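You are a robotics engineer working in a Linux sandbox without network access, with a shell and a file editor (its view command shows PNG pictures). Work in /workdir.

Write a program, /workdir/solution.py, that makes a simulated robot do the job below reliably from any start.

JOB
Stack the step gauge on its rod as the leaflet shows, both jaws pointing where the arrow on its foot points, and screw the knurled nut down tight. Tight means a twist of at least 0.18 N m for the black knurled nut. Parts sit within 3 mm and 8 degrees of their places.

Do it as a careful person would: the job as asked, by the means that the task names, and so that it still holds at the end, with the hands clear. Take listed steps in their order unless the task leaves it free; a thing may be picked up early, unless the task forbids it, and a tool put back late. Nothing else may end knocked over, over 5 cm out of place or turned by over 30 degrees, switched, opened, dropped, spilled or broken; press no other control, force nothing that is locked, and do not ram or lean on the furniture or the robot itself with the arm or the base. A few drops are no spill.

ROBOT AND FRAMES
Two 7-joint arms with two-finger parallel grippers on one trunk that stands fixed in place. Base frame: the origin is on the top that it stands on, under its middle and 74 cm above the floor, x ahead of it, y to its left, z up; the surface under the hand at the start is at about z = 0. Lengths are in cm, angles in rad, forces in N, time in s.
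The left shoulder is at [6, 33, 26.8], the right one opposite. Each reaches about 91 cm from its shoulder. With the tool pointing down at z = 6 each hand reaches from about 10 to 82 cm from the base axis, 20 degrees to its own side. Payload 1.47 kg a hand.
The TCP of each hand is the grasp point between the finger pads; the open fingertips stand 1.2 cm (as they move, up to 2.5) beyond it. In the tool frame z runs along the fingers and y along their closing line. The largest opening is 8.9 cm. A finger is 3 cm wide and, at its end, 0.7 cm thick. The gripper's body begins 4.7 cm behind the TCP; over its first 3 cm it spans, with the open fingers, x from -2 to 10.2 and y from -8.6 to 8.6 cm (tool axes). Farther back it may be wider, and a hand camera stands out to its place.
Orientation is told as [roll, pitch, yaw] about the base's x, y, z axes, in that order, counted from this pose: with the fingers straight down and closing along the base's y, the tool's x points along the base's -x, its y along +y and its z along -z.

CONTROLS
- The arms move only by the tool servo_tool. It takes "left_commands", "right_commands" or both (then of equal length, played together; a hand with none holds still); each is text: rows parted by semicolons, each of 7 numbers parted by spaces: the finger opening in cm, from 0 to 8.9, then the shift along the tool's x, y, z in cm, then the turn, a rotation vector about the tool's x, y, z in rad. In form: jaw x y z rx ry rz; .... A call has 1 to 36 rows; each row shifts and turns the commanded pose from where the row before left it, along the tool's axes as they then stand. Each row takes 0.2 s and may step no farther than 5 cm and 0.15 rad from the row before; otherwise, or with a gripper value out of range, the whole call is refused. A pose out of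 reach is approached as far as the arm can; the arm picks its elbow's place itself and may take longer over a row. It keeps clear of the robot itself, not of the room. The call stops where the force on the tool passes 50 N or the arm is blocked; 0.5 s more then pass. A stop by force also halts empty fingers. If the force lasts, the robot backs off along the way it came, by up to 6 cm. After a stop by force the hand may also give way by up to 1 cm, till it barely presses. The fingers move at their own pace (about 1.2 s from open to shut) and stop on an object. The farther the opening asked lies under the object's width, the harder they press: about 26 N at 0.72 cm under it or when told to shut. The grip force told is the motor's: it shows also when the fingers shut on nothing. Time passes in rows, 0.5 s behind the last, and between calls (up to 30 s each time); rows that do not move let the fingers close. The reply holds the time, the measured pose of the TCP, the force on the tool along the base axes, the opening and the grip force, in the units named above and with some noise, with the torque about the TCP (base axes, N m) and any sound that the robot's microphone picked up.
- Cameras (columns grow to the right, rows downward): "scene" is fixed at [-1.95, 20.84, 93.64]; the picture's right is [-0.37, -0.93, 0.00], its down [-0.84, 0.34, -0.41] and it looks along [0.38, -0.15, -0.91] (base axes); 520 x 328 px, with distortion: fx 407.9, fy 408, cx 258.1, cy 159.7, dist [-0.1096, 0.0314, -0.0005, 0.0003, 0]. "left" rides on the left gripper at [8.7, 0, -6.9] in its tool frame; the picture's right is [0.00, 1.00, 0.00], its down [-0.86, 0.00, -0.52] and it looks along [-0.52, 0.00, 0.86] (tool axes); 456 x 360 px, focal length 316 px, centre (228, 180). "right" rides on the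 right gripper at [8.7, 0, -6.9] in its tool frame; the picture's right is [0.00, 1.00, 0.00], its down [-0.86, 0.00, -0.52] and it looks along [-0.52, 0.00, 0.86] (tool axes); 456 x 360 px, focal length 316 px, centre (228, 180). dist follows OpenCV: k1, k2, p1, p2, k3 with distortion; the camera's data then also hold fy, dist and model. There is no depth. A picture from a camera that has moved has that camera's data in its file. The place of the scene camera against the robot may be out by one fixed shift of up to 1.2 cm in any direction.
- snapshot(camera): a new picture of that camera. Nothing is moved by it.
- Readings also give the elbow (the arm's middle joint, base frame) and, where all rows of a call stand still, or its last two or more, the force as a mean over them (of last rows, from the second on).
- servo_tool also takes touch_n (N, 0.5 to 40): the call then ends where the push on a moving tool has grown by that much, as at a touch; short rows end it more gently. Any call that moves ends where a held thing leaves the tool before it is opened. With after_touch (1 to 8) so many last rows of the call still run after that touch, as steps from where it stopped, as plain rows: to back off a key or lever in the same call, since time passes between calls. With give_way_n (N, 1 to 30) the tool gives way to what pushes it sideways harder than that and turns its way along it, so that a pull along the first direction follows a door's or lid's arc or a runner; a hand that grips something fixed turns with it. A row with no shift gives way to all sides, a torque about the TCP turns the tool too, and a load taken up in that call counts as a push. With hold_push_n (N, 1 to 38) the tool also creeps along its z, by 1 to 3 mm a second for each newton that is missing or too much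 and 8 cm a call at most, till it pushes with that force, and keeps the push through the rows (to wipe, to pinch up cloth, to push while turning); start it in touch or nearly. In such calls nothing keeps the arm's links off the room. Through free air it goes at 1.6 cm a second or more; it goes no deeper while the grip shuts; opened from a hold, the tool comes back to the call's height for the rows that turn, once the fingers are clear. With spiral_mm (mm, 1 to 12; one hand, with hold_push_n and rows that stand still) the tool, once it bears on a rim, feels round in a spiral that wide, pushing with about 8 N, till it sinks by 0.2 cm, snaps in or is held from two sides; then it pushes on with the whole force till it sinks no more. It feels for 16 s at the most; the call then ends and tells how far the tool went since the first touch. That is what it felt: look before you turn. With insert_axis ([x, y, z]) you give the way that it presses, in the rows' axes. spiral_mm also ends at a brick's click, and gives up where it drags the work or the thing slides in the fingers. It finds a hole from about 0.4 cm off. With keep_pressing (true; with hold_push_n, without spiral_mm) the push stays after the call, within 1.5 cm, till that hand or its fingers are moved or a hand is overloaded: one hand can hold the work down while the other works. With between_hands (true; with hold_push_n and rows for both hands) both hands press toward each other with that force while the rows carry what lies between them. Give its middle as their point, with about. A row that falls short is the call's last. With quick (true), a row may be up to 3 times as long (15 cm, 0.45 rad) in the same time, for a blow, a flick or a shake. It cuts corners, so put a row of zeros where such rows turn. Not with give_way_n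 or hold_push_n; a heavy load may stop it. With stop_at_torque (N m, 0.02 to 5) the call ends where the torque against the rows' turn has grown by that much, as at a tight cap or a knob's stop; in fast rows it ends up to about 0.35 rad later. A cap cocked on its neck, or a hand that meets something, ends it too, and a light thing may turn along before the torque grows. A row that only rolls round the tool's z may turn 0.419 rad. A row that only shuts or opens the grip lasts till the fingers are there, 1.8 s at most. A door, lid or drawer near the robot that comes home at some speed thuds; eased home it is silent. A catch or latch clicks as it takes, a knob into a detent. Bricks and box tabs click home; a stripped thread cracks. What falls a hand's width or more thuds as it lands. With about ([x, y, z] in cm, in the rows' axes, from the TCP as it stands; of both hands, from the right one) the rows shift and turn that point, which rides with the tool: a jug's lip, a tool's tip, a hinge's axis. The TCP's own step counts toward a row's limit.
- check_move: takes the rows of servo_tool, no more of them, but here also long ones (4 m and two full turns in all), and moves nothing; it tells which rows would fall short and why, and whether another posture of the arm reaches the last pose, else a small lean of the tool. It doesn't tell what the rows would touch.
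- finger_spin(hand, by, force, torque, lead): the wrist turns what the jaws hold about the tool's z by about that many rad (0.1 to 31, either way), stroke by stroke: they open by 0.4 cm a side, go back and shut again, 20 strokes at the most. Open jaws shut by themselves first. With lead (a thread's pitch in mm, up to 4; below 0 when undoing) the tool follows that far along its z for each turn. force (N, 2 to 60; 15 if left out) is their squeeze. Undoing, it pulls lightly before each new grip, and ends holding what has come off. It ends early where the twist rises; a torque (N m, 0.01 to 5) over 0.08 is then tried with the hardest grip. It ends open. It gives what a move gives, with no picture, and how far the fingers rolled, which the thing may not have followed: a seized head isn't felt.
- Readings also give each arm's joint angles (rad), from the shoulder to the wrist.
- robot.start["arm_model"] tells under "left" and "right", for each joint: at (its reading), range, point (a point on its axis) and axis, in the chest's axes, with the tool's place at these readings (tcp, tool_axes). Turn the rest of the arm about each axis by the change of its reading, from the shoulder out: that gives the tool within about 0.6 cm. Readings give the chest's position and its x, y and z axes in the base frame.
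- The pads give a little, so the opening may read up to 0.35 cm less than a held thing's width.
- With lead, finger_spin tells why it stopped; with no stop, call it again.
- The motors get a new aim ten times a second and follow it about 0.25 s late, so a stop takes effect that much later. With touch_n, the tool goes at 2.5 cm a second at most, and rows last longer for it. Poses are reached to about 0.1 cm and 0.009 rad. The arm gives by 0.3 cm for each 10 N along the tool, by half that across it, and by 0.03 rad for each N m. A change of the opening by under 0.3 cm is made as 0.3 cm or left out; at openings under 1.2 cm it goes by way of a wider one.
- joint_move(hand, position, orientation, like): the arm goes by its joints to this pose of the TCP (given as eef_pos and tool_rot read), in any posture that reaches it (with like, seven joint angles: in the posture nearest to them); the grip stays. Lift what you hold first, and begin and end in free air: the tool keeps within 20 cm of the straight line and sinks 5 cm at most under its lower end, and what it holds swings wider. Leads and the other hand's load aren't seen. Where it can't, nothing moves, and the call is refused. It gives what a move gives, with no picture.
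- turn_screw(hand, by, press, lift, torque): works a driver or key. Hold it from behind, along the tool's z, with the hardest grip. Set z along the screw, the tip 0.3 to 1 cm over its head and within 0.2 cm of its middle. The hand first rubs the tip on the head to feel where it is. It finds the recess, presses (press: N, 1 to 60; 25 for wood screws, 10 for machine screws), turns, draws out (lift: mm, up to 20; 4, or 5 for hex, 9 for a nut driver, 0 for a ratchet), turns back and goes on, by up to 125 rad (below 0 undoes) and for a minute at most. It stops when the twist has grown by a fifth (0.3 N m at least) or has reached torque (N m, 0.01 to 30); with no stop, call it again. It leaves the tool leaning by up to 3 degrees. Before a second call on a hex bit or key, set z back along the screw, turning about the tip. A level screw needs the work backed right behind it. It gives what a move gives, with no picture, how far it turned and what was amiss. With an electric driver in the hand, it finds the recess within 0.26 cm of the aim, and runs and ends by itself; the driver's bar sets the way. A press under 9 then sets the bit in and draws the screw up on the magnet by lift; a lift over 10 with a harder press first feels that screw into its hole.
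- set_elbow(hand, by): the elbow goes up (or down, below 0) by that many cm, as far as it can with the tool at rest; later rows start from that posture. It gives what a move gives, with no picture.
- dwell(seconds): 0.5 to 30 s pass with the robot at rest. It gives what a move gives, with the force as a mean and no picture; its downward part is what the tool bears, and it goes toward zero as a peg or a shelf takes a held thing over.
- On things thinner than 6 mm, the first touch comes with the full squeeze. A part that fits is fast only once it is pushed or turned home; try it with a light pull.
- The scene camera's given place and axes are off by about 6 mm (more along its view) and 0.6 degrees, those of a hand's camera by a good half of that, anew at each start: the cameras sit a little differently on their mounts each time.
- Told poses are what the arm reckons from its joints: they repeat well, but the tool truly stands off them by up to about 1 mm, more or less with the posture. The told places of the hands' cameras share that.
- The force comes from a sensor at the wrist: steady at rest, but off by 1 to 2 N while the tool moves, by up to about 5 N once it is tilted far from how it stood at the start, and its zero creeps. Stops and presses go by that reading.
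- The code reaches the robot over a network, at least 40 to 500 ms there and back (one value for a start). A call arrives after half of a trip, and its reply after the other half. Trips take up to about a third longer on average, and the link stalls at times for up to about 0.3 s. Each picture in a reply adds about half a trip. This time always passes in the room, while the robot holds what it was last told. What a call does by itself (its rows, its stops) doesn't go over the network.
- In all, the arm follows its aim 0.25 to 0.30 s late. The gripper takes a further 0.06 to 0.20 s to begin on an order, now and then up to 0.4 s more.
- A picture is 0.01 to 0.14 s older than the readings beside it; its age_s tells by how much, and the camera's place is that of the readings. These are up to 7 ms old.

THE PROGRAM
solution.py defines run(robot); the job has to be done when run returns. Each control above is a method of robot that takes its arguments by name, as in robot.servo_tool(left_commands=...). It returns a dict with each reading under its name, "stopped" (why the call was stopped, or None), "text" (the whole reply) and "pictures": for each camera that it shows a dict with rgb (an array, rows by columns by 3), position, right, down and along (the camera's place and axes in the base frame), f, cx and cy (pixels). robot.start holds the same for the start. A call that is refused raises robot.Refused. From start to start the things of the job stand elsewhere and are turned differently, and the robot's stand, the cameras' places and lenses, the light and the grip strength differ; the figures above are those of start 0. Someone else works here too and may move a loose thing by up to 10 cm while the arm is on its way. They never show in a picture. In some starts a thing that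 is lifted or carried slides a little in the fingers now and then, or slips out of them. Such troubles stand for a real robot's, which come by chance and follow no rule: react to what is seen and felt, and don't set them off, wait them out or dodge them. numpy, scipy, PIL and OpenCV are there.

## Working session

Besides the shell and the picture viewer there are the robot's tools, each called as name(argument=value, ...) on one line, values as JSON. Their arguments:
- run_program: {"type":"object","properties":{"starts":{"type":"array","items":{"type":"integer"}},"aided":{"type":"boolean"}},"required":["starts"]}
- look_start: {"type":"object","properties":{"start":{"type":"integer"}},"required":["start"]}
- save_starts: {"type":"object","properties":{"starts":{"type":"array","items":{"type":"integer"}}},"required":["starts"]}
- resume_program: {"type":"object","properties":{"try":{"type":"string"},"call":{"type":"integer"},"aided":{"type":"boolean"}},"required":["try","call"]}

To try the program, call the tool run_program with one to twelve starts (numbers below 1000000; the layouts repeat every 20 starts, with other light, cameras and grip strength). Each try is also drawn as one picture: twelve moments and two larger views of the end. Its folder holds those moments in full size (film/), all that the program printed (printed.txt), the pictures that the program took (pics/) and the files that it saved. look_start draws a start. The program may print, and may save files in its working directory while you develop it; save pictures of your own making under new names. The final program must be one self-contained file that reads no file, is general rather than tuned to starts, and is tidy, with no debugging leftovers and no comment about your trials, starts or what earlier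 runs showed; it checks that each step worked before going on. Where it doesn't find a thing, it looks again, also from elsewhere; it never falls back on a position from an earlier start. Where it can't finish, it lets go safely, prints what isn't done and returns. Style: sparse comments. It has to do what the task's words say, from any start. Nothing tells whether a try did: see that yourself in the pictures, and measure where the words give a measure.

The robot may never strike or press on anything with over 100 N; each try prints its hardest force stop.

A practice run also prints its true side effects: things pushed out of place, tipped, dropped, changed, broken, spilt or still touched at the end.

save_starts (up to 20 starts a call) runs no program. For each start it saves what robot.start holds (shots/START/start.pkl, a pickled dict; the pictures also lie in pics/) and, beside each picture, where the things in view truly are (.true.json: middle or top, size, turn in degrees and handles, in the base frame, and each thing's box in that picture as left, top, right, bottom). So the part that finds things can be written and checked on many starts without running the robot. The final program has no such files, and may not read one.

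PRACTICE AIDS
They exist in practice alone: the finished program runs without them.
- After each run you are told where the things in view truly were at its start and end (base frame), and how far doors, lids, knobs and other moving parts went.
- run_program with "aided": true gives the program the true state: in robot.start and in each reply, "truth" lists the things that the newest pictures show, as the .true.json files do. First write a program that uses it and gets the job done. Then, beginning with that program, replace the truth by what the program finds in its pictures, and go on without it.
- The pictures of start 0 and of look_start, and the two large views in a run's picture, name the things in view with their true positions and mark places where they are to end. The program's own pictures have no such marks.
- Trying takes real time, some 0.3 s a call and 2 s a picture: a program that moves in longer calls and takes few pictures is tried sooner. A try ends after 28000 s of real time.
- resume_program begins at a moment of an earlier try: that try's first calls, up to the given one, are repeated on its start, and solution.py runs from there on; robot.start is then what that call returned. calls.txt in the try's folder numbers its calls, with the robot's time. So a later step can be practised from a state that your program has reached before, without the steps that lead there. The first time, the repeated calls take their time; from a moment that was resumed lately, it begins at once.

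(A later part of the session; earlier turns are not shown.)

```bash
cd /workdir; cat src/30_arm.py src/35_rig.py
```

```text
# The robot

def fingertip(opening):
    """How far the fingertips stand beyond the TCP."""
    return np.sqrt(5.5 ** 2 - (opening / 2 - 0.9) ** 2) - 2.99


def finger_boxes(opening, wider=0.0):
    """The fingers, with the room that they sweep as they open wider."""
    tip, y, out = fingertip(opening), opening / 2, (opening + wider) / 2
    spans = []
    for side in (1, -1):
        spans += [[-1.55, 1.55, side * y, side * (out + 0.72), tip - 4.0, tip],
                  [-1.0, 1.0, side * y, side * (out + 1.37), tip - 4.0, tip - 0.8],
                  [-1.6, 1.6, side * (y + 0.1), side * (out + 2.7), tip - 5.6, tip - 4.0],
                  [-1.0, 1.0, side * (y + 0.1), side * max(out + 4.2, 6.0), -8.0, tip - 5.2]]
    return Boxes.spanning(*spans)


def palm_boxes():
    body = Boxes.spanning([-2.4, 2.4, -5.0, 5.0, -6.0, -4.7], [-2.7, 2.7, -5.0, 5.0, -8.0, -6.0],
                          [-3.1, 3.1, -5.0, 5.0, -11.0, -8.0], [-3.8, 3.8, -4.8, 4.8, -18.0, -11.0],
                          [-5.8, -2.5, -1.9, 1.9, -11.8, -8.0])
    camera = Boxes([(9.1, 0, -8.0), (5.8, 0, -10.3)], [CAMERA_AXES, turn(-0.62 * Y)],
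                   [(1.8, 1.6, 1.2), (3.4, 0.7, 0.6)])
    return body + camera


PALM = palm_boxes()
LENS_WEIGHT = np.diag([2.0] * 3 + [4700.0] * 3)
TRUNK = Boxes.spanning([-9, 7, -5, 5, 0, 14], [-6, 3, -4, 4, 0, 110])
BASES = TRUNK + Boxes.spanning([-2, 13.2, 26, 40, 0, 2], [-2, 13.2, -40, -26, 0, 2])
TABLE_LAYER = Boxes.spanning([-20, 90, -90, 90, 0, 4.2])


def hand_boxes(opening, wider=0.0):
    return finger_boxes(opening, wider) + PALM


def clearance(boxes, p, R, obstacles, within=2.0):
    """For boxes that ride with each of the poses p, R: the least gap to the obstacles and the table."""
    p, R = np.reshape(p, (-1, 3)), np.reshape(R, (-1, 3, 3))
    out = []
    for k in range(0, len(p), 500):
        c = boxes.c @ np.swapaxes(R[k:k + 500], 1, 2) + p[k:k + 500, None]
        placed = Boxes(c, R[k:k + 500, None] @ boxes.R, np.tile(boxes.half, (len(c), 1)))
        low = placed.c[:, 2] - (np.abs(placed.R[:, 2]) * placed.half).sum(1)
        out.append(np.minimum(placed.gaps(obstacles, within), low).reshape(len(c), -1).min(1))
    return np.concatenate(out) if out else np.zeros(0)


class Arm:
    """Kinematics of one arm, and what it was last told."""

    def __init__(self, name, start):
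        model, chest = start["arm_model"][name], Pose(start["chest position"], np.array(start["chest axes"]).T)
        self.name, self.side = name, 1 if name == "left" else -1
        self.zero = np.array(model["at"])
        self.low, self.high = np.array(model["range"]).T
        self.points, self.axes = chest(model["point"]), unit(np.array(model["axis"]) @ chest.R.T)
        self.tool = chest @ Pose(model["tcp"], turn(turn_of(np.array(model["tool_axes"]).T)))
        self.opening, self.held, self.grasp, self.span, self.rest = 8.9, None, None, 0.0, None
        self.lens, self.lens_weight = np.zeros(6), LENS_WEIGHT
        self.read(start)
        self.aim = self.pose

    def read(self, reply):
        n = self.name
        self.pose = Pose(reply[n + "_eef_pos"], Rotation.from_euler("xyz", reply[n + "_tool_rot"]).as_matrix() @ TOOL_DOWN)
        self.q = np.array(reply[n + "_joint angles"])
        self.force, self.torque = np.array(reply[n + "_contact_force"]), np.array(reply[n + "_ft_torque"])
        self.width = reply[n + "_grip_width"]

    def forward(self, q):
        R, t, points, axes = np.eye(3), np.zeros(3), [], []
        for p, a, step in zip(self.points, self.axes, turn(self.axes * (q - self.zero)[:, None])):
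            points.append(R @ p + t)
            axes.append(R @ a)
            t, R = t + R @ (p - step @ p), R @ step
        return Pose(t, R) @ self.tool, np.array(points), np.array(axes)

    def inverse(self, goal, q, elbow=None, margin=0.08):
        """Joint angles for goal near q; with elbow given, the spare freedom seeks room to the joints' ends."""
        for i in range(60):
            pose, points, axes = self.forward(q)
            error = np.r_[(goal.p - pose.p) / 30, turn_of(goal.R @ pose.R.T)]
            J = np.r_[np.cross(axes, pose.p - points).T / 30, axes.T]
            back = J.T @ np.linalg.inv(J @ J.T + 1e-4 * np.eye(6))
            step = back @ error
            if elbow is not None and i < 45:
                wish = 0.8 * (np.maximum(self.low + 0.55 - q, 0) - np.maximum(q - self.high + 0.55, 0))
                wish[2] += 0.15 * (elbow - q[2])
                wish[3] -= 0.5 * max(0.0, q[3] - 2.75)
                wish[4] -= 0.05 * q[4]
                step += wish - back @ (J @ wish)
            q = np.clip(q + step / max(1, np.abs(step).max() / 0.4), self.low, self.high)
            if np.abs(step).max() < 1e-3:
                break
        room = np.minimum(q - self.low, self.high - q)
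        return q if np.abs(error).max() < 3e-3 and min(room.min(), room[6] / 2) >= margin else None

    def postures(self, goal):
        wrist = goal.p - 22 * goal.R[:, 2] - self.points[0]
        swing = -self.side * heading(wrist)
        for elbow in (0.0, -0.7, 0.7) if 18 < np.linalg.norm(wrist) < 73 else ():
            seed = np.array([swing - 0.7 * elbow, -0.4, elbow, 2.3, 0, 1.3, 0])
            twist = turn_of(goal.R @ self.forward(seed)[0].R.T) @ self.forward(seed)[2][6]
            for last in (twist, twist - np.sign(twist) * 2 * np.pi):
                if abs(last) < 4.2:
                    q = self.inverse(goal, np.r_[seed[:6], np.clip(last, -2.8, 2.8)], elbow)
                    if q is not None:
                        yield q

    def legs(self, start, end):
        """Stops on the joints' way to end, between which the tool keeps near a straight line."""
        p = np.array([self.forward(q)[0].p for q in np.linspace(start, end, 7)])
        if np.linalg.norm(p - np.linspace(p[0], p[-1], 7), axis=1).max() < 10 and p[:, 2].min() > p[::6, 2].min() - 2.5:
            return [end]
        return self.legs(start, (start + end) / 2) + self.legs((start + end) / 2, end)

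    def links(self, q):
        """Balls that cover the arm: column and upper arm first, then forearm and wrist."""
        tool, p, a = self.forward(q)
        forearm = p[4] + 20 * a[4] * np.sign(a[4] @ (p[3] - p[4]))
        lines = [(p[0] * [1, 1, 0], p[0], 5, 6.5), (p[0], p[2], 5, 6.5), (p[3], forearm, 4, 6.5),
                 (forearm, p[4], 5, 5.5), (p[4] - 2.5 * a[5], p[4] + 2.5 * a[5], 2, 5.5),
                 (tool.p - 24 * tool.R[:, 2], tool.p - 18 * tool.R[:, 2], 3, 4.8)]
        return (np.concatenate([np.linspace(u, v, n) for u, v, n, _ in lines]),
                np.concatenate([np.full(n, r) for _, _, n, r in lines]))

    @property
    def holding(self):
        return self.held is not None and self.width > self.opening + 0.25

    def feel_held(self):
        if not self.holding:
            part, self.held = self.held, None
            raise Slipped(f"the {part.name} has slipped out")

    def boxes(self):
        if self.held:
            return hand_boxes(self.span) + self.held.solid.at(self.grasp)
        return hand_boxes(self.width)


CRUISE = 22.0
DRAWN_IN = ((-0.4, 2.5), (-0.5, 2.05))


def viewing_pose(target, azimuth, elevation, distance):
    """The tool pose whose camera looks at target."""
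    R = turn(Z * azimuth) @ turn(Y * (elevation - rad(58.9))) @ TOOL_DOWN
    return Pose(target - R @ (distance * CAMERA_AXES[:, 2] + CAMERA_AT), R)


def viewpoints(arms, target, azimuth, elevation, distance, swings=(0, 0.25, -0.25, 0.5, -0.5, 0.8, -0.8)):
    """Cost, arm and tool pose for the wanted look at target and for others like it."""
    changes = itertools.product(swings, (0, 0.2, 0.4, -0.25, -0.45), (0, 4, 9, 15), enumerate(arms))
    return [(abs(swing) + 1.5 * abs(steeper) + 0.08 * farther + 1.2 * rank, arm,
             viewing_pose(target, azimuth + swing, elevation + steeper, distance + farther))
            for swing, steeper, farther, (rank, arm) in changes if elevation + steeper < 1.6]


class Rig:
    """Moves the arms, keeping them clear of each other and of what is known of the room."""

    def __init__(self, robot, obstacles):
        self.robot, self.obstacles = robot, obstacles
        self.arms = [Arm(name, robot.start) for name in HANDS]
        self.parked = set()

    def other(self, arm):
        return self.arms[arm is self.arms[0]]

    def call(self, control, **arguments):
        reply = getattr(self.robot, control)(**arguments)
        for arm in self.arms:
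            arm.read(reply)
        return reply

    def elbow_room(self, arm, q, boxes, room, other_q):
        """The least gap of links and hand to the rest of the robot; zero if a link comes near the room."""
        balls, radii = arm.links(q)
        if (room.depth(balls[5:]) - radii[5:]).min() < 1.0 or (balls[5:, 2] - radii[5:]).min() < 1.0:
            return 0.0
        other, hand = self.other(arm), boxes.at(arm.forward(q)[0])
        far, far_radii = other.links(other_q)
        far_hand = other.boxes().at(other.forward(other_q)[0])
        gaps = [hand.depth(balls[:9]) - radii[:9], hand.gaps(far_hand + TRUNK, 8), [12 * (3.35 - q[3])],
                np.linalg.norm(balls[-5:, None] - balls[:8], axis=2) - radii[-5:, None] - radii[:8] + 2.5,
                np.linalg.norm(balls[:, None] - far, axis=2) - radii[:, None] - far_radii,
                hand.depth(far) - far_radii, (far_hand + TRUNK).depth(balls[5:]) - radii[5:]]
        return min(np.min(g) for g in gaps)

    def posture(self, arm, goal, boxes, rise=np.zeros(3), need=5.5):
        """Joint angles for goal shifted by rise, from which the tool can go straight to goal."""
        room, other_q = self.obstacles(), self.rest(self.other(arm))[1]
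        for q in arm.postures(goal):
            for share in np.linspace(0, 1, 1 + int(np.ceil(np.linalg.norm(rise) / 7))):
                q = arm.inverse(goal.shifted(share * rise), q)
                if q is None or self.elbow_room(arm, q, boxes, room, other_q) < need:
                    break
            else:
                return q
        return None

    def rest(self, arm):
        goal = Pose([24, arm.side * 60, 36], turn(Z * arm.side * 2.6) @ TOOL_DOWN)
        if arm.rest is None:
            arm.rest = next(arm.postures(goal))
        return goal, arm.rest

    def park(self, arm):
        if arm not in self.parked:
            self.follow(arm, *self.rest(arm))
            self.parked.add(arm)

    def risk(self, arm, start, end, room):
        """What it costs that the joints' way from start to end comes near things; infinite if too near."""
        boxes, other_q = arm.boxes(), self.other(arm).q
        way = np.linspace(start, end, 3 + int(np.abs(end - start)[:6].max() / 0.03 + abs(end - start)[6] / 0.12))
        poses = [arm.forward(q)[0] for q in way]
        gaps = clearance(boxes, [t.p for t in poses], [t.R for t in poses], room, 3.0)
        ends = gaps[[0, -1]].min()
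        if gaps.min() < min(1.5, ends - 0.2):
            return np.inf
        first, *between, last = [self.elbow_room(arm, q, boxes, room, other_q) for q in (start, *way[2:-1:4], end)]
        least = min(first, last, *between)
        if least < min(2.5, first - 0.5, last - 0.5):
            return np.inf
        return 1.5 * (ends - gaps.min()) + 0.5 * (min(first, last, 5.0) - min(least, 5.0))

    def waypoints(self, arm, end):
        """Postures above where the arm is, above where it goes, and drawn in toward its shoulder."""
        stops = []
        for q, height in itertools.product((arm.q, end), (CRUISE - 3, CRUISE + 1, 29, 37)):
            pose = arm.forward(q)[0]
            if pose.p[2] < height - 1:
                stops.append(arm.inverse(pose.shifted(Z * (height - pose.p[2])), q, margin=0))
        ends = [(-arm.side * heading(arm.forward(q)[1][5] - arm.points[0]), q[6]) for q in (arm.q, end)]
        for share, roll in itertools.product((0, 0.35, 0.65, 1), (ends[0][1], ends[1][1])):
            swing = (1 - share) * ends[0][0] + share * ends[1][0]
            stops += [np.array([swing, lift, 0, bend, 0, np.pi - lift - bend, roll]) for lift, bend in DRAWN_IN]
        return [q for q in stops if q is not None]

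    def follow(self, arm, goal, q):
        """Goes by the joints to goal, on the cheapest free way through the waypoints. A long way keeps high."""
        room, stops = self.obstacles(), np.array([arm.q, q, *self.waypoints(arm, q)])
        p = np.array([arm.forward(stop)[0].p for stop in stops])
        apart, turned = np.linalg.norm((p[:, None] - p)[..., :2], axis=2), np.abs(stops[:, None] - stops)
        cost = 0.6 + np.linalg.norm(turned * [1, 1, 0.6, 1, 0.4, 0.6, 0.15], axis=2)
        low, far = np.minimum(p[:, None, 2], p[:, 2]), (apart > 14) | (turned[..., :6].max(2) > 0.8) & (apart > 1)
        cost += 3 * (far & (low < CRUISE))
        cost[far & (low < CRUISE - 4)], checked = np.inf, set()
        while len(checked) < 120:
            total, before = csgraph.dijkstra(cost, indices=1, return_predecessors=True)
            if np.isinf(total[0]):
                break
            route = [0]
            while route[-1] != 1:
                route.append(before[route[-1]])
            way = next((way for way in zip(route, route[1:]) if way not in checked), None)
            if way is None:
                legs = [stop for a, b in zip(route, route[1:]) for stop in arm.legs(stops[a], stops[b])]
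                return self.run_route(arm, [arm.q] + legs, goal)
            checked |= {way, way[::-1]}
            cost[way] = cost[way[::-1]] = cost[way] + self.risk(arm, *stops[list(way)], room)
        raise Unreachable(f"no free way for the {arm.name} arm")

    def run_route(self, arm, stops, goal):
        """Where the robot refuses a joint move, the tool is led along the rest of the same path."""
        try:
            while len(stops) > 1:
                self.jump(arm, goal if len(stops) == 2 else arm.forward(stops[1])[0], stops[1])
                stops = stops[1:]
        except self.robot.Refused:
            way = [q for a, b in zip(stops, stops[1:]) for q in np.linspace(a, b, 2 + int(np.abs(b - a).max() / 0.3))[1:]]
            for pose in [arm.forward(q)[0] for q in way[:-1]] + [goal]:
                if not self.slide(arm, pose, 3):
                    if arm.held:
                        arm.feel_held()
                    raise Unreachable(f"the {arm.name} arm fell short") from None

    def jump(self, arm, goal, q):
        angles = Rotation.from_matrix(goal.R @ TOOL_DOWN).as_euler("xyz")
        reply = self.call("joint_move", hand=arm.name, position=goal.p.tolist(), orientation=angles.tolist(), like=q.tolist())
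        self.parked.discard(arm)
        arm.aim = goal
        if reply["stopped"] or np.linalg.norm(arm.pose.p - goal.p) > 0.6:
            arm.aim = arm.pose
            if arm.held:
                arm.feel_held()
            raise Trouble(f"the {arm.name} arm was stopped on its way: {reply['stopped']}")

    def travel(self, arm, goal, q):
        self.park(self.other(arm))
        self.follow(arm, goal, q)

    def rows(self, arm, goal, step):
        shift, twist = goal.p - arm.aim.p, turn_of(arm.aim.R.T @ goal.R)
        n = int(np.clip(np.ceil(max(np.linalg.norm(shift) / step, np.linalg.norm(twist) / 0.1)), 1, 36))
        rows = [[arm.opening, *((arm.aim.R @ turn(twist * i / n)).T @ shift / n), *(twist / n)] for i in range(n)]
        return {arm.name + "_commands": "; ".join(" ".join(f"{v:.5f}" for v in row) for row in rows)}

    def slide(self, arm, goal, step=1.5, **options):
        """Moves the tool straight to goal; tells whether it got there."""
        self.parked.discard(arm)
        reply = self.call("servo_tool", **self.rows(arm, goal, step), **options)
        miss = goal.inverse() @ arm.pose
        arrived = not reply["stopped"] and np.linalg.norm(miss.p) < 0.6 and np.linalg.norm(turn_of(miss.R)) < 0.08
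        arm.aim = goal if arrived else arm.pose
        return arrived

    def press(self, arm, goal):
        """Moves the tool a short way and returns the force at rest there."""
        self.call("servo_tool", **self.rows(arm, goal, 0.3))
        arm.aim = goal
        return arm.force

    def grip(self, arm, opening):
        arm.opening = float(np.clip(opening, 0, 8.9))
        self.slide(arm, arm.aim)

    def picture(self, arm):
        return View(self.robot.snapshot(camera=arm.name)["pictures"][arm.name], arm)

    def look(self, options):
        """A picture from the cheapest viewpoint that a hand can get to, or None."""
        room, tries = self.obstacles() + TABLE_LAYER, 0
        for _, arm, goal in sorted(options, key=lambda option: option[0]):
            boxes = arm.boxes()
            q = self.posture(arm, goal, boxes, need=4.5) if clearance(boxes, goal.p, goal.R, room)[0] > 1.5 else None
            if q is not None and tries < 4:
                try:
                    self.travel(arm, goal, q)
                    return self.picture(arm)
                except Unreachable:
                    tries += 1
        return None
```

```bash
cd /workdir; cat src/40_plan.py
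```

```text
# Choosing grips. A grip is the pose of the tool in the part's frame.

LEAST_GAP = 0.14
RELEASE = 0.8
PICK_RISE = 6.0
ROD_RISE = 2.5


def pitch(R):
    """The lean of the tool about its closing line, above zero with the camera on the upper side."""
    return np.arctan2(R[..., 2, 0], -R[..., 2, 2])


def lean_cost(lean):
    return np.where(lean > 0, 0.6, 1.6) * lean ** 2


def pinches(part, up):
    """Ways to close on a part: line, width, and the middle and half sides of the patch that the pads may bear on."""
    top, zero = part.height / 2, np.zeros(3)
    if part.form == "block":
        return [(X, 2.4, zero, top * Z, 1.2 * Y), (Y, 2.4, zero, top * Z, 1.2 * X),
                (Z, part.height, zero, 1.2 * X, 1.2 * Y)]
    if part.form == "jaw":
        return [(Y, 2.4, -X, top * Z, 2.2 * X), (X, 6.4, -2 * X, top * Z, 0.6 * Y), (Z, 1.0, -1.6 * X, Y, 2.8 * X)]
    level = turn(Z * (heading(up) + np.pi / 2))
    return [(level @ turn(Z * a) @ X, 2 * part.outline[0, 0], part.hub / 2 * Z, (top - part.hub / 2) * Z, zero)
            for a in np.arange(8) * np.pi / 8] + [(Z, part.height, zero, 0.65 * level @ Y, 0.65 * level @ X)]


def closing_lines(line, up, askew):
    """The pinch's own line; or level ones near it, to which the closing fingers turn the part."""
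    if abs(line @ up) > (0.8 if askew else 0.6):
        return []
    level = unit(line - up * (line @ up))
    lines = [turn(up * a) @ level for a in rad([0, 7, -7, 14, -14])] if askew else [line]
    return lines + [-y for y in lines]


def crowding(span, p, R, room, least=LEAST_GAP, ample=0.7):
    """Cost of the hand's nearness to things at these poses, infinite where it does not fit."""
    cost = np.full(len(p), np.inf)
    for w in np.unique(span):
        i = np.flatnonzero(span == w)
        i = i[clearance(hand_boxes(w, RELEASE), p[i], R[i], room, 0.2) > least]
        cost[i] = 3 * (ample - clearance(hand_boxes(w, RELEASE + 0.3), p[i] + 0.55 * Z, R[i], room, ample))
    return cost


class Grips:
    """Many grips on one part: tool poses, the part's width in them, the span that it needs before, and costs."""

    def __init__(self, part, p, R, width, span, cost):
        self.part = part
        self.p, self.R, self.width, self.span, self.cost = map(np.array, (p, R, width, span, cost))

    def __getitem__(self, i):
        return Grips(self.part, self.p[i], self.R[i], self.width[i], self.span[i], self.cost[i])


def grips_on(thing, room, step, askew, spared):
    """All grips with which a hand fits round the part where it lies, opened less than usual by spared."""
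    part, up = thing.kind, thing.pose.R[2]
    floor, rows = (part.corners @ up).min(), []
    grid = np.array(list(itertools.product(np.linspace(-0.9, 0.9, 10), np.linspace(-0.92, 0.92, 8))))
    sideways, heights = np.array(list(itertools.product(np.arange(-3.3, 3.31, step), (0.2, 0.4, 0.7, 1, 1.4, 1.8, 2.3)))).T
    for line, width, middle, u, v in pinches(part, up):
        area = 4 * np.linalg.norm(u) * (np.linalg.norm(v) or 0.8)
        patches = middle + grid @ [u, v] + np.array([line, -line])[:, None] * width / 2
        for y in closing_lines(line, up, askew):
            span = (round(max(width, np.ptp(patches @ y)), 1) if askew else width) - spared
            rising = unit(up - y * (y @ up))
            bulge = np.zeros(3) if v.any() else 0.3 * np.cross(y, Z)
            for z in turn(rad(np.arange(0, 360, 10))[:, None] * y) @ (up if askew else unit(u)):
                x = np.cross(y, z)
                lean = np.arctan2(x @ up, -z @ up)
                if not (abs(lean) < rad(25) if askew else rad(-36) < lean < rad(66)):
                    continue
                tip = middle + sideways[:, None] * np.cross(y, rising)
                wanted = floor + heights + 1.55 * abs(x @ up) + width / 2 * abs(y @ up)
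                tip = tip + ((wanted - tip @ up) / (rising @ up))[:, None] * rising
                across, along = ((patches @ axis)[:, None] - (tip @ axis)[:, None] for axis in (x, z))
                inside = (np.abs(across) < 1.45 - abs(bulge @ x)) & (along < -0.1 - abs(bulge @ z)) & (along > -3.6)
                hold = area * inside.mean(2).min(0)
                bearing = inside[0] @ (patches.mean(0)) / np.maximum(inside[0].sum(1), 1)[:, None]
                cost = 1.5 / np.maximum(hold, 0.1) + 0.3 * np.linalg.norm(bearing - 0.85 * part.middle, axis=1)
                cost += 0.15 * np.abs((middle - tip) @ x) + lean_cost(lean) + 4 * abs(y @ up)
                cost += 5 * np.linalg.norm(np.cross(y, line)) + 1.5 * (width > 5)
                rows += [(tip[i] - fingertip(width) * z, np.c_[x, y, z], width, span, cost[i])
                         for i in np.flatnonzero(hold > 0.55)]
    if not rows:
        return None
    grips = Grips(part, *zip(*rows))
    grips.cost += crowding(grips.span, thing.pose(grips.p), thing.pose.R @ grips.R, room)
    return grips[np.isfinite(grips.cost)]


def mountings(grips, seat, room, least):
    """Cost, grip and tool pose for each way to bring the part to its seat on the rod."""
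    part = grips.part
    turns = seat.R @ part.symmetries[::2 if part.form == "round" else 1]
    i, k = np.mgrid[:len(grips.p), :len(turns)].reshape(2, -1)
    p, R = seat.p + (turns[k] @ grips.p[i, :, None])[..., 0], turns[k] @ grips.R[i]
    cost = grips.cost[i] + pitch(R) ** 2
    usable = (np.abs(R[:, 2, 1]) < 0.05) & (np.abs(pitch(R)) < rad(38)) & (grips.width[i] < 3)
    best = np.flatnonzero(usable)[np.argsort(cost[usable])][:8000]
    cost = cost[best] + crowding(grips.width[i[best]], p[best], R[best], room, least, 0.35)
    return [(c, i[j], Pose(p[j], R[j])) for c, j in zip(cost, best) if np.isfinite(c)]


def layings(grips, loosely=False):
    """Cost, grip, tool pose and lie for each way to set the part down at the origin.

    The lie is 0 for upright, 1 for on its side and 2 for upside down. Set down aslant, a part tips onto its face."""
    part, options = grips.part, []
    for lean, width in itertools.product(rad(np.arange(-30, 61, 10)), np.unique(grips.width)):
        R, i = TOOL_DOWN @ turn(lean * Y), np.flatnonzero(grips.width == width)
        lying = R @ np.swapaxes(grips.R[i], 1, 2)
        up = lying[:, 2]
        tilt = np.arccos(np.clip(up[:, 2] if part.hub else np.abs(up[:, 2]), -1, 1))
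        lie = np.where(tilt < part.topple, 0, np.maximum(1, np.round(tilt / (np.pi / 2))))
        flank = {"block": np.abs(up[:, :2]).max(1), "jaw": np.abs(up[:, 1]), "round": np.sin(tilt)}[part.form]
        slant = np.where(lie == 1, np.arccos(np.minimum(flank, 1)), np.abs(tilt - lie * np.pi / 2))
        p = (lying @ (grips.p[i] - part.middle)[..., None])[..., 0]
        p[:, 2] -= (up @ (part.corners - part.middle).T).min(1)
        drop = np.maximum(0.2 + 20 - clearance(hand_boxes(width, RELEASE), 20 * Z, R, Boxes(), 30)[0] - p[:, 2], 0)
        cost = grips.cost[i] + lean_cost(lean) + np.where(lie == 0, 3, 9) * slant + 4 * drop
        usable = loosely | np.where(lie == 0, drop < 0.9, (drop < 0.2 + part.hub * 2) & (slant < 0.1 + part.hub / 2))
        options += [(cost[j], i[j], Pose(p[j] + drop[j] * Z, R), lie[j]) for j in np.flatnonzero(usable)]
    return options


def openness(points, things):
    """How much room there is around points on the table, and whether each lies well on a board."""
    points = points * [1, 1, 0] + Z
    boards = solids([t for t in things if t.kind is BOARD])
    on_board = boards.grown([-3.5, -3.5, 0]).depth(points) < 0
    low = solids([t for t in things if isinstance(t.kind, Part)]).depth(points)
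    high = (solids([t for t in things if t.kind in (FOOT, LEAFLET, BENCH)]) + BASES).depth(points)
    return np.minimum(np.minimum(low, 0.7 * high), np.where(on_board, 9, boards.depth(points) + 1)), on_board


def free_spots(near, arm, things, count=3):
    """Roomy places on the table or on a board for setting a part down."""
    grid = table_grid(np.arange(18, 56, 1.5), np.arange(-54, 55, 1.5), 0)
    free, on_board = openness(grid, things)
    reach = np.linalg.norm(grid[:, :2] - arm.points[0, :2], axis=1)
    merit = np.minimum(free, 8) - 0.05 * np.linalg.norm(grid - near, axis=1) - 0.3 * np.abs(reach - np.clip(reach, 38, 50))
    for _ in range(count):
        best = merit.argmax()
        yield grid[best] + BOARD_TOP * on_board[best] * Z
        merit[np.linalg.norm(grid - grid[best], axis=1) < 12] = -np.inf


def free_shifts(thing, others):
    """Straight ways along which a part can slide on what it lies on, those that end in the open first."""
    floor = ground(others, thing.middle)
    walls = solids([t for t in others if t.kind is not BOARD or not floor]).grown([0, 0, -0.05]) + BASES
    shifts = np.array([d * turn(Z * a) @ X for d in (3, 5.5, 8) for a in np.arange(24) * np.pi / 12])
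    merit = np.minimum(openness(thing.middle + shifts, others)[0], 9) - 0.15 * np.linalg.norm(shifts, axis=1)
    for shift in shifts[np.argsort(-merit)]:
        way = np.linspace(0, 1, 9)[:, None] * shift
        gaps = [solids([Thing(thing.kind, thing.pose.shifted(step + 0.1 * Z))]).gaps(walls).min() for step in way]
        if (min(gaps) > min(gaps[0] - 0.05, 0.5)
                and all(ground(others, thing.middle + step + unit(shift)) >= floor for step in way)):
            yield shift


def rise_of(tool):
    """The way up from a grip, in the plane of the pads."""
    return PICK_RISE * unit(Z - tool.R[:, 1] * tool.R[2, 1])


def way_out_gap(boxes, tool, room):
    p = tool.p + np.linspace(0, 1, 9)[:, None] * rise_of(tool)
    return clearance(boxes, p, [tool.R] * len(p), room, 1.0).min()


class Target:
    """A tool pose for picking or placing, with the way up from it and the joint angles up there."""

    def __init__(self, arm, tool, rise, q, mounts=False):
        self.arm, self.tool, self.rise, self.q, self.mounts = arm, tool, rise, q, mounts


class Planner:
    """Finds grips and places for one part among the other things; seat is its place on the rod.

    lies tells how the part lay each time that it was set down so far."""

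    def __init__(self, rig, part, others, seat, lies):
        self.rig, self.part, self.others, self.seat = rig, part, others, seat
        self.worst_lie = lies[-1] - 1 if lies else 2
        self.spin = 2.0 * (len(lies) - len(set(lies)) + (lies[-1:] == [0]))
        self.room, self.postures, self.spots = solids(others) + BASES, {}, {}

    def target(self, arm, tool, boxes, rise, need, mounts=False):
        key = (arm, need, *np.round(tool.R.ravel() * 4), *np.round(tool.p / 5))
        if self.postures.get(key, True) is not None:
            self.postures[key] = self.rig.posture(arm, tool, boxes, rise, need)
        return None if self.postures[key] is None else Target(arm, tool, rise, self.postures[key], mounts)

    def options(self, grips, arms, least, loosely=False):
        """Grips with a use for them, the best first: onto the rod, else to a free place and nearer to upright."""
        uses = [(cost + 3 + 6 * lie + 20 * (lie > self.worst_lie), i, tool, False)
                for cost, i, tool, lie in layings(grips, loosely)]
        uses += [] if loosely else [(*m, True) for m in mountings(grips, self.seat, self.room, least)]
        hands = [(0.7 * rank + extra, arm, need) for rank, arm in enumerate(arms) for extra, need in ((0, 5.5), (2.5, 2.0))]
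        for k in np.argsort(np.array([u[0] for u in uses])[:, None] + [h[0] for h in hands], axis=None):
            yield *uses[k // len(hands)][1:], *hands[k % len(hands)][1:]

    def place(self, grip, tool, mounts, arm, need, near):
        boxes = hand_boxes(grip.width, RELEASE) + self.part.solid.at(Pose(grip.p, grip.R).inverse())
        if mounts:
            return self.target(arm, tool, boxes, Z * (ROD_TOP + ROD_RISE + self.part.height / 2 - self.seat.p[2]), need, True)
        if arm not in self.spots:
            self.spots[arm] = list(free_spots(near.p, arm, self.others))
        yaws = heading(near.R[:, 1]) - np.pi / 2 + self.spin + rad([0, 30, -30, 60, -60, 90, -90, 120, -120, 150, -150, 180])
        tools = [Pose(spot, turn(Z * yaw)) @ tool for spot in self.spots[arm] for yaw in yaws]
        gaps = clearance(boxes, [t.p + 0.8 * Z for t in tools], [t.R for t in tools], self.room)
        targets = (self.target(arm, t, boxes, PICK_RISE * Z, need) for t, gap in zip(tools, gaps) if gap > 0.7)
        return next(filter(None, targets), None)

    def picks(self, thing, offered):
        """Grips that the robot can reach and use, each with its target, unlike those offered before."""
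        arms = sorted(self.rig.arms, key=lambda arm: arm.side * (self.seat.p[1] - thing.pose.p[1]))
        for step, askew, spared in ((0.3, False, 0), (0.1, False, 0), (0.1, True, 0), (0.1, False, 0.35), (0.1, True, 0.35)):
            grips = grips_on(thing, self.room, step, askew, spared)
            for i, tool, mounts, arm, need in self.options(grips, arms, LEAST_GAP, askew) if grips else ():
                grip = grips[i]
                pick = thing.pose @ Pose(grip.p, grip.R)
                key = (arm, *np.round(pick.R.ravel() * 2), *np.round(pick.p / 3))
                if key in offered:
                    continue
                target = self.target(arm, pick, hand_boxes(grip.span, 1.5), rise_of(pick), need)
                if (target and way_out_gap(hand_boxes(grip.span, RELEASE), pick, self.room) > LEAST_GAP
                        and self.place(grip, tool, mounts, arm, need, pick)):
                    offered.add(key)
                    yield grip, target

    def places(self, arm, may_mount):
        """Targets for the part as it sits in the hand."""
        grip = arm.grasp.inverse()
        grips = Grips(self.part, [grip.p], [grip.R], [arm.span], [arm.span], [0.0])
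        for loosely in (False, True):
            for _, tool, mounts, _, need in self.options(grips, [arm], 0.02, loosely):
                target = (may_mount or not mounts) and self.place(grips[0], tool, mounts, arm, need, arm.pose)
                if target:
                    yield target

    def drags(self, thing):
        """Targets for the shut fingers on top of the part, each with a shift that draws it into the open."""
        top, boxes = np.array([*thing.middle[:2], thing.pose(self.part.corners)[:, 2].max()]), hand_boxes(0.0)
        for shift in itertools.islice(free_shifts(thing, self.others), 6):
            for lean, yaw in itertools.product(rad([0, 25, 45, 60]), np.arange(12) * np.pi / 6):
                R = turn(Z * yaw) @ TOOL_DOWN @ turn(lean * Y)
                tool = Pose(top - R @ [-1.4 * (lean > 0), 0, fingertip(0.0)], R)
                way = tool.p + 0.4 * Z + np.linspace(0, 1, 5)[:, None] * shift
                if clearance(boxes, np.r_[way, way + 3 * Z, way + PICK_RISE * Z], [R] * 15, self.room).min() > 0.6:
                    for arm in self.rig.arms:
                        target = self.target(arm, tool, boxes, PICK_RISE * Z, 4.0)
                        if target and self.rig.posture(arm, tool, boxes, shift, 4.0) is not None:
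                            yield target, shift
```

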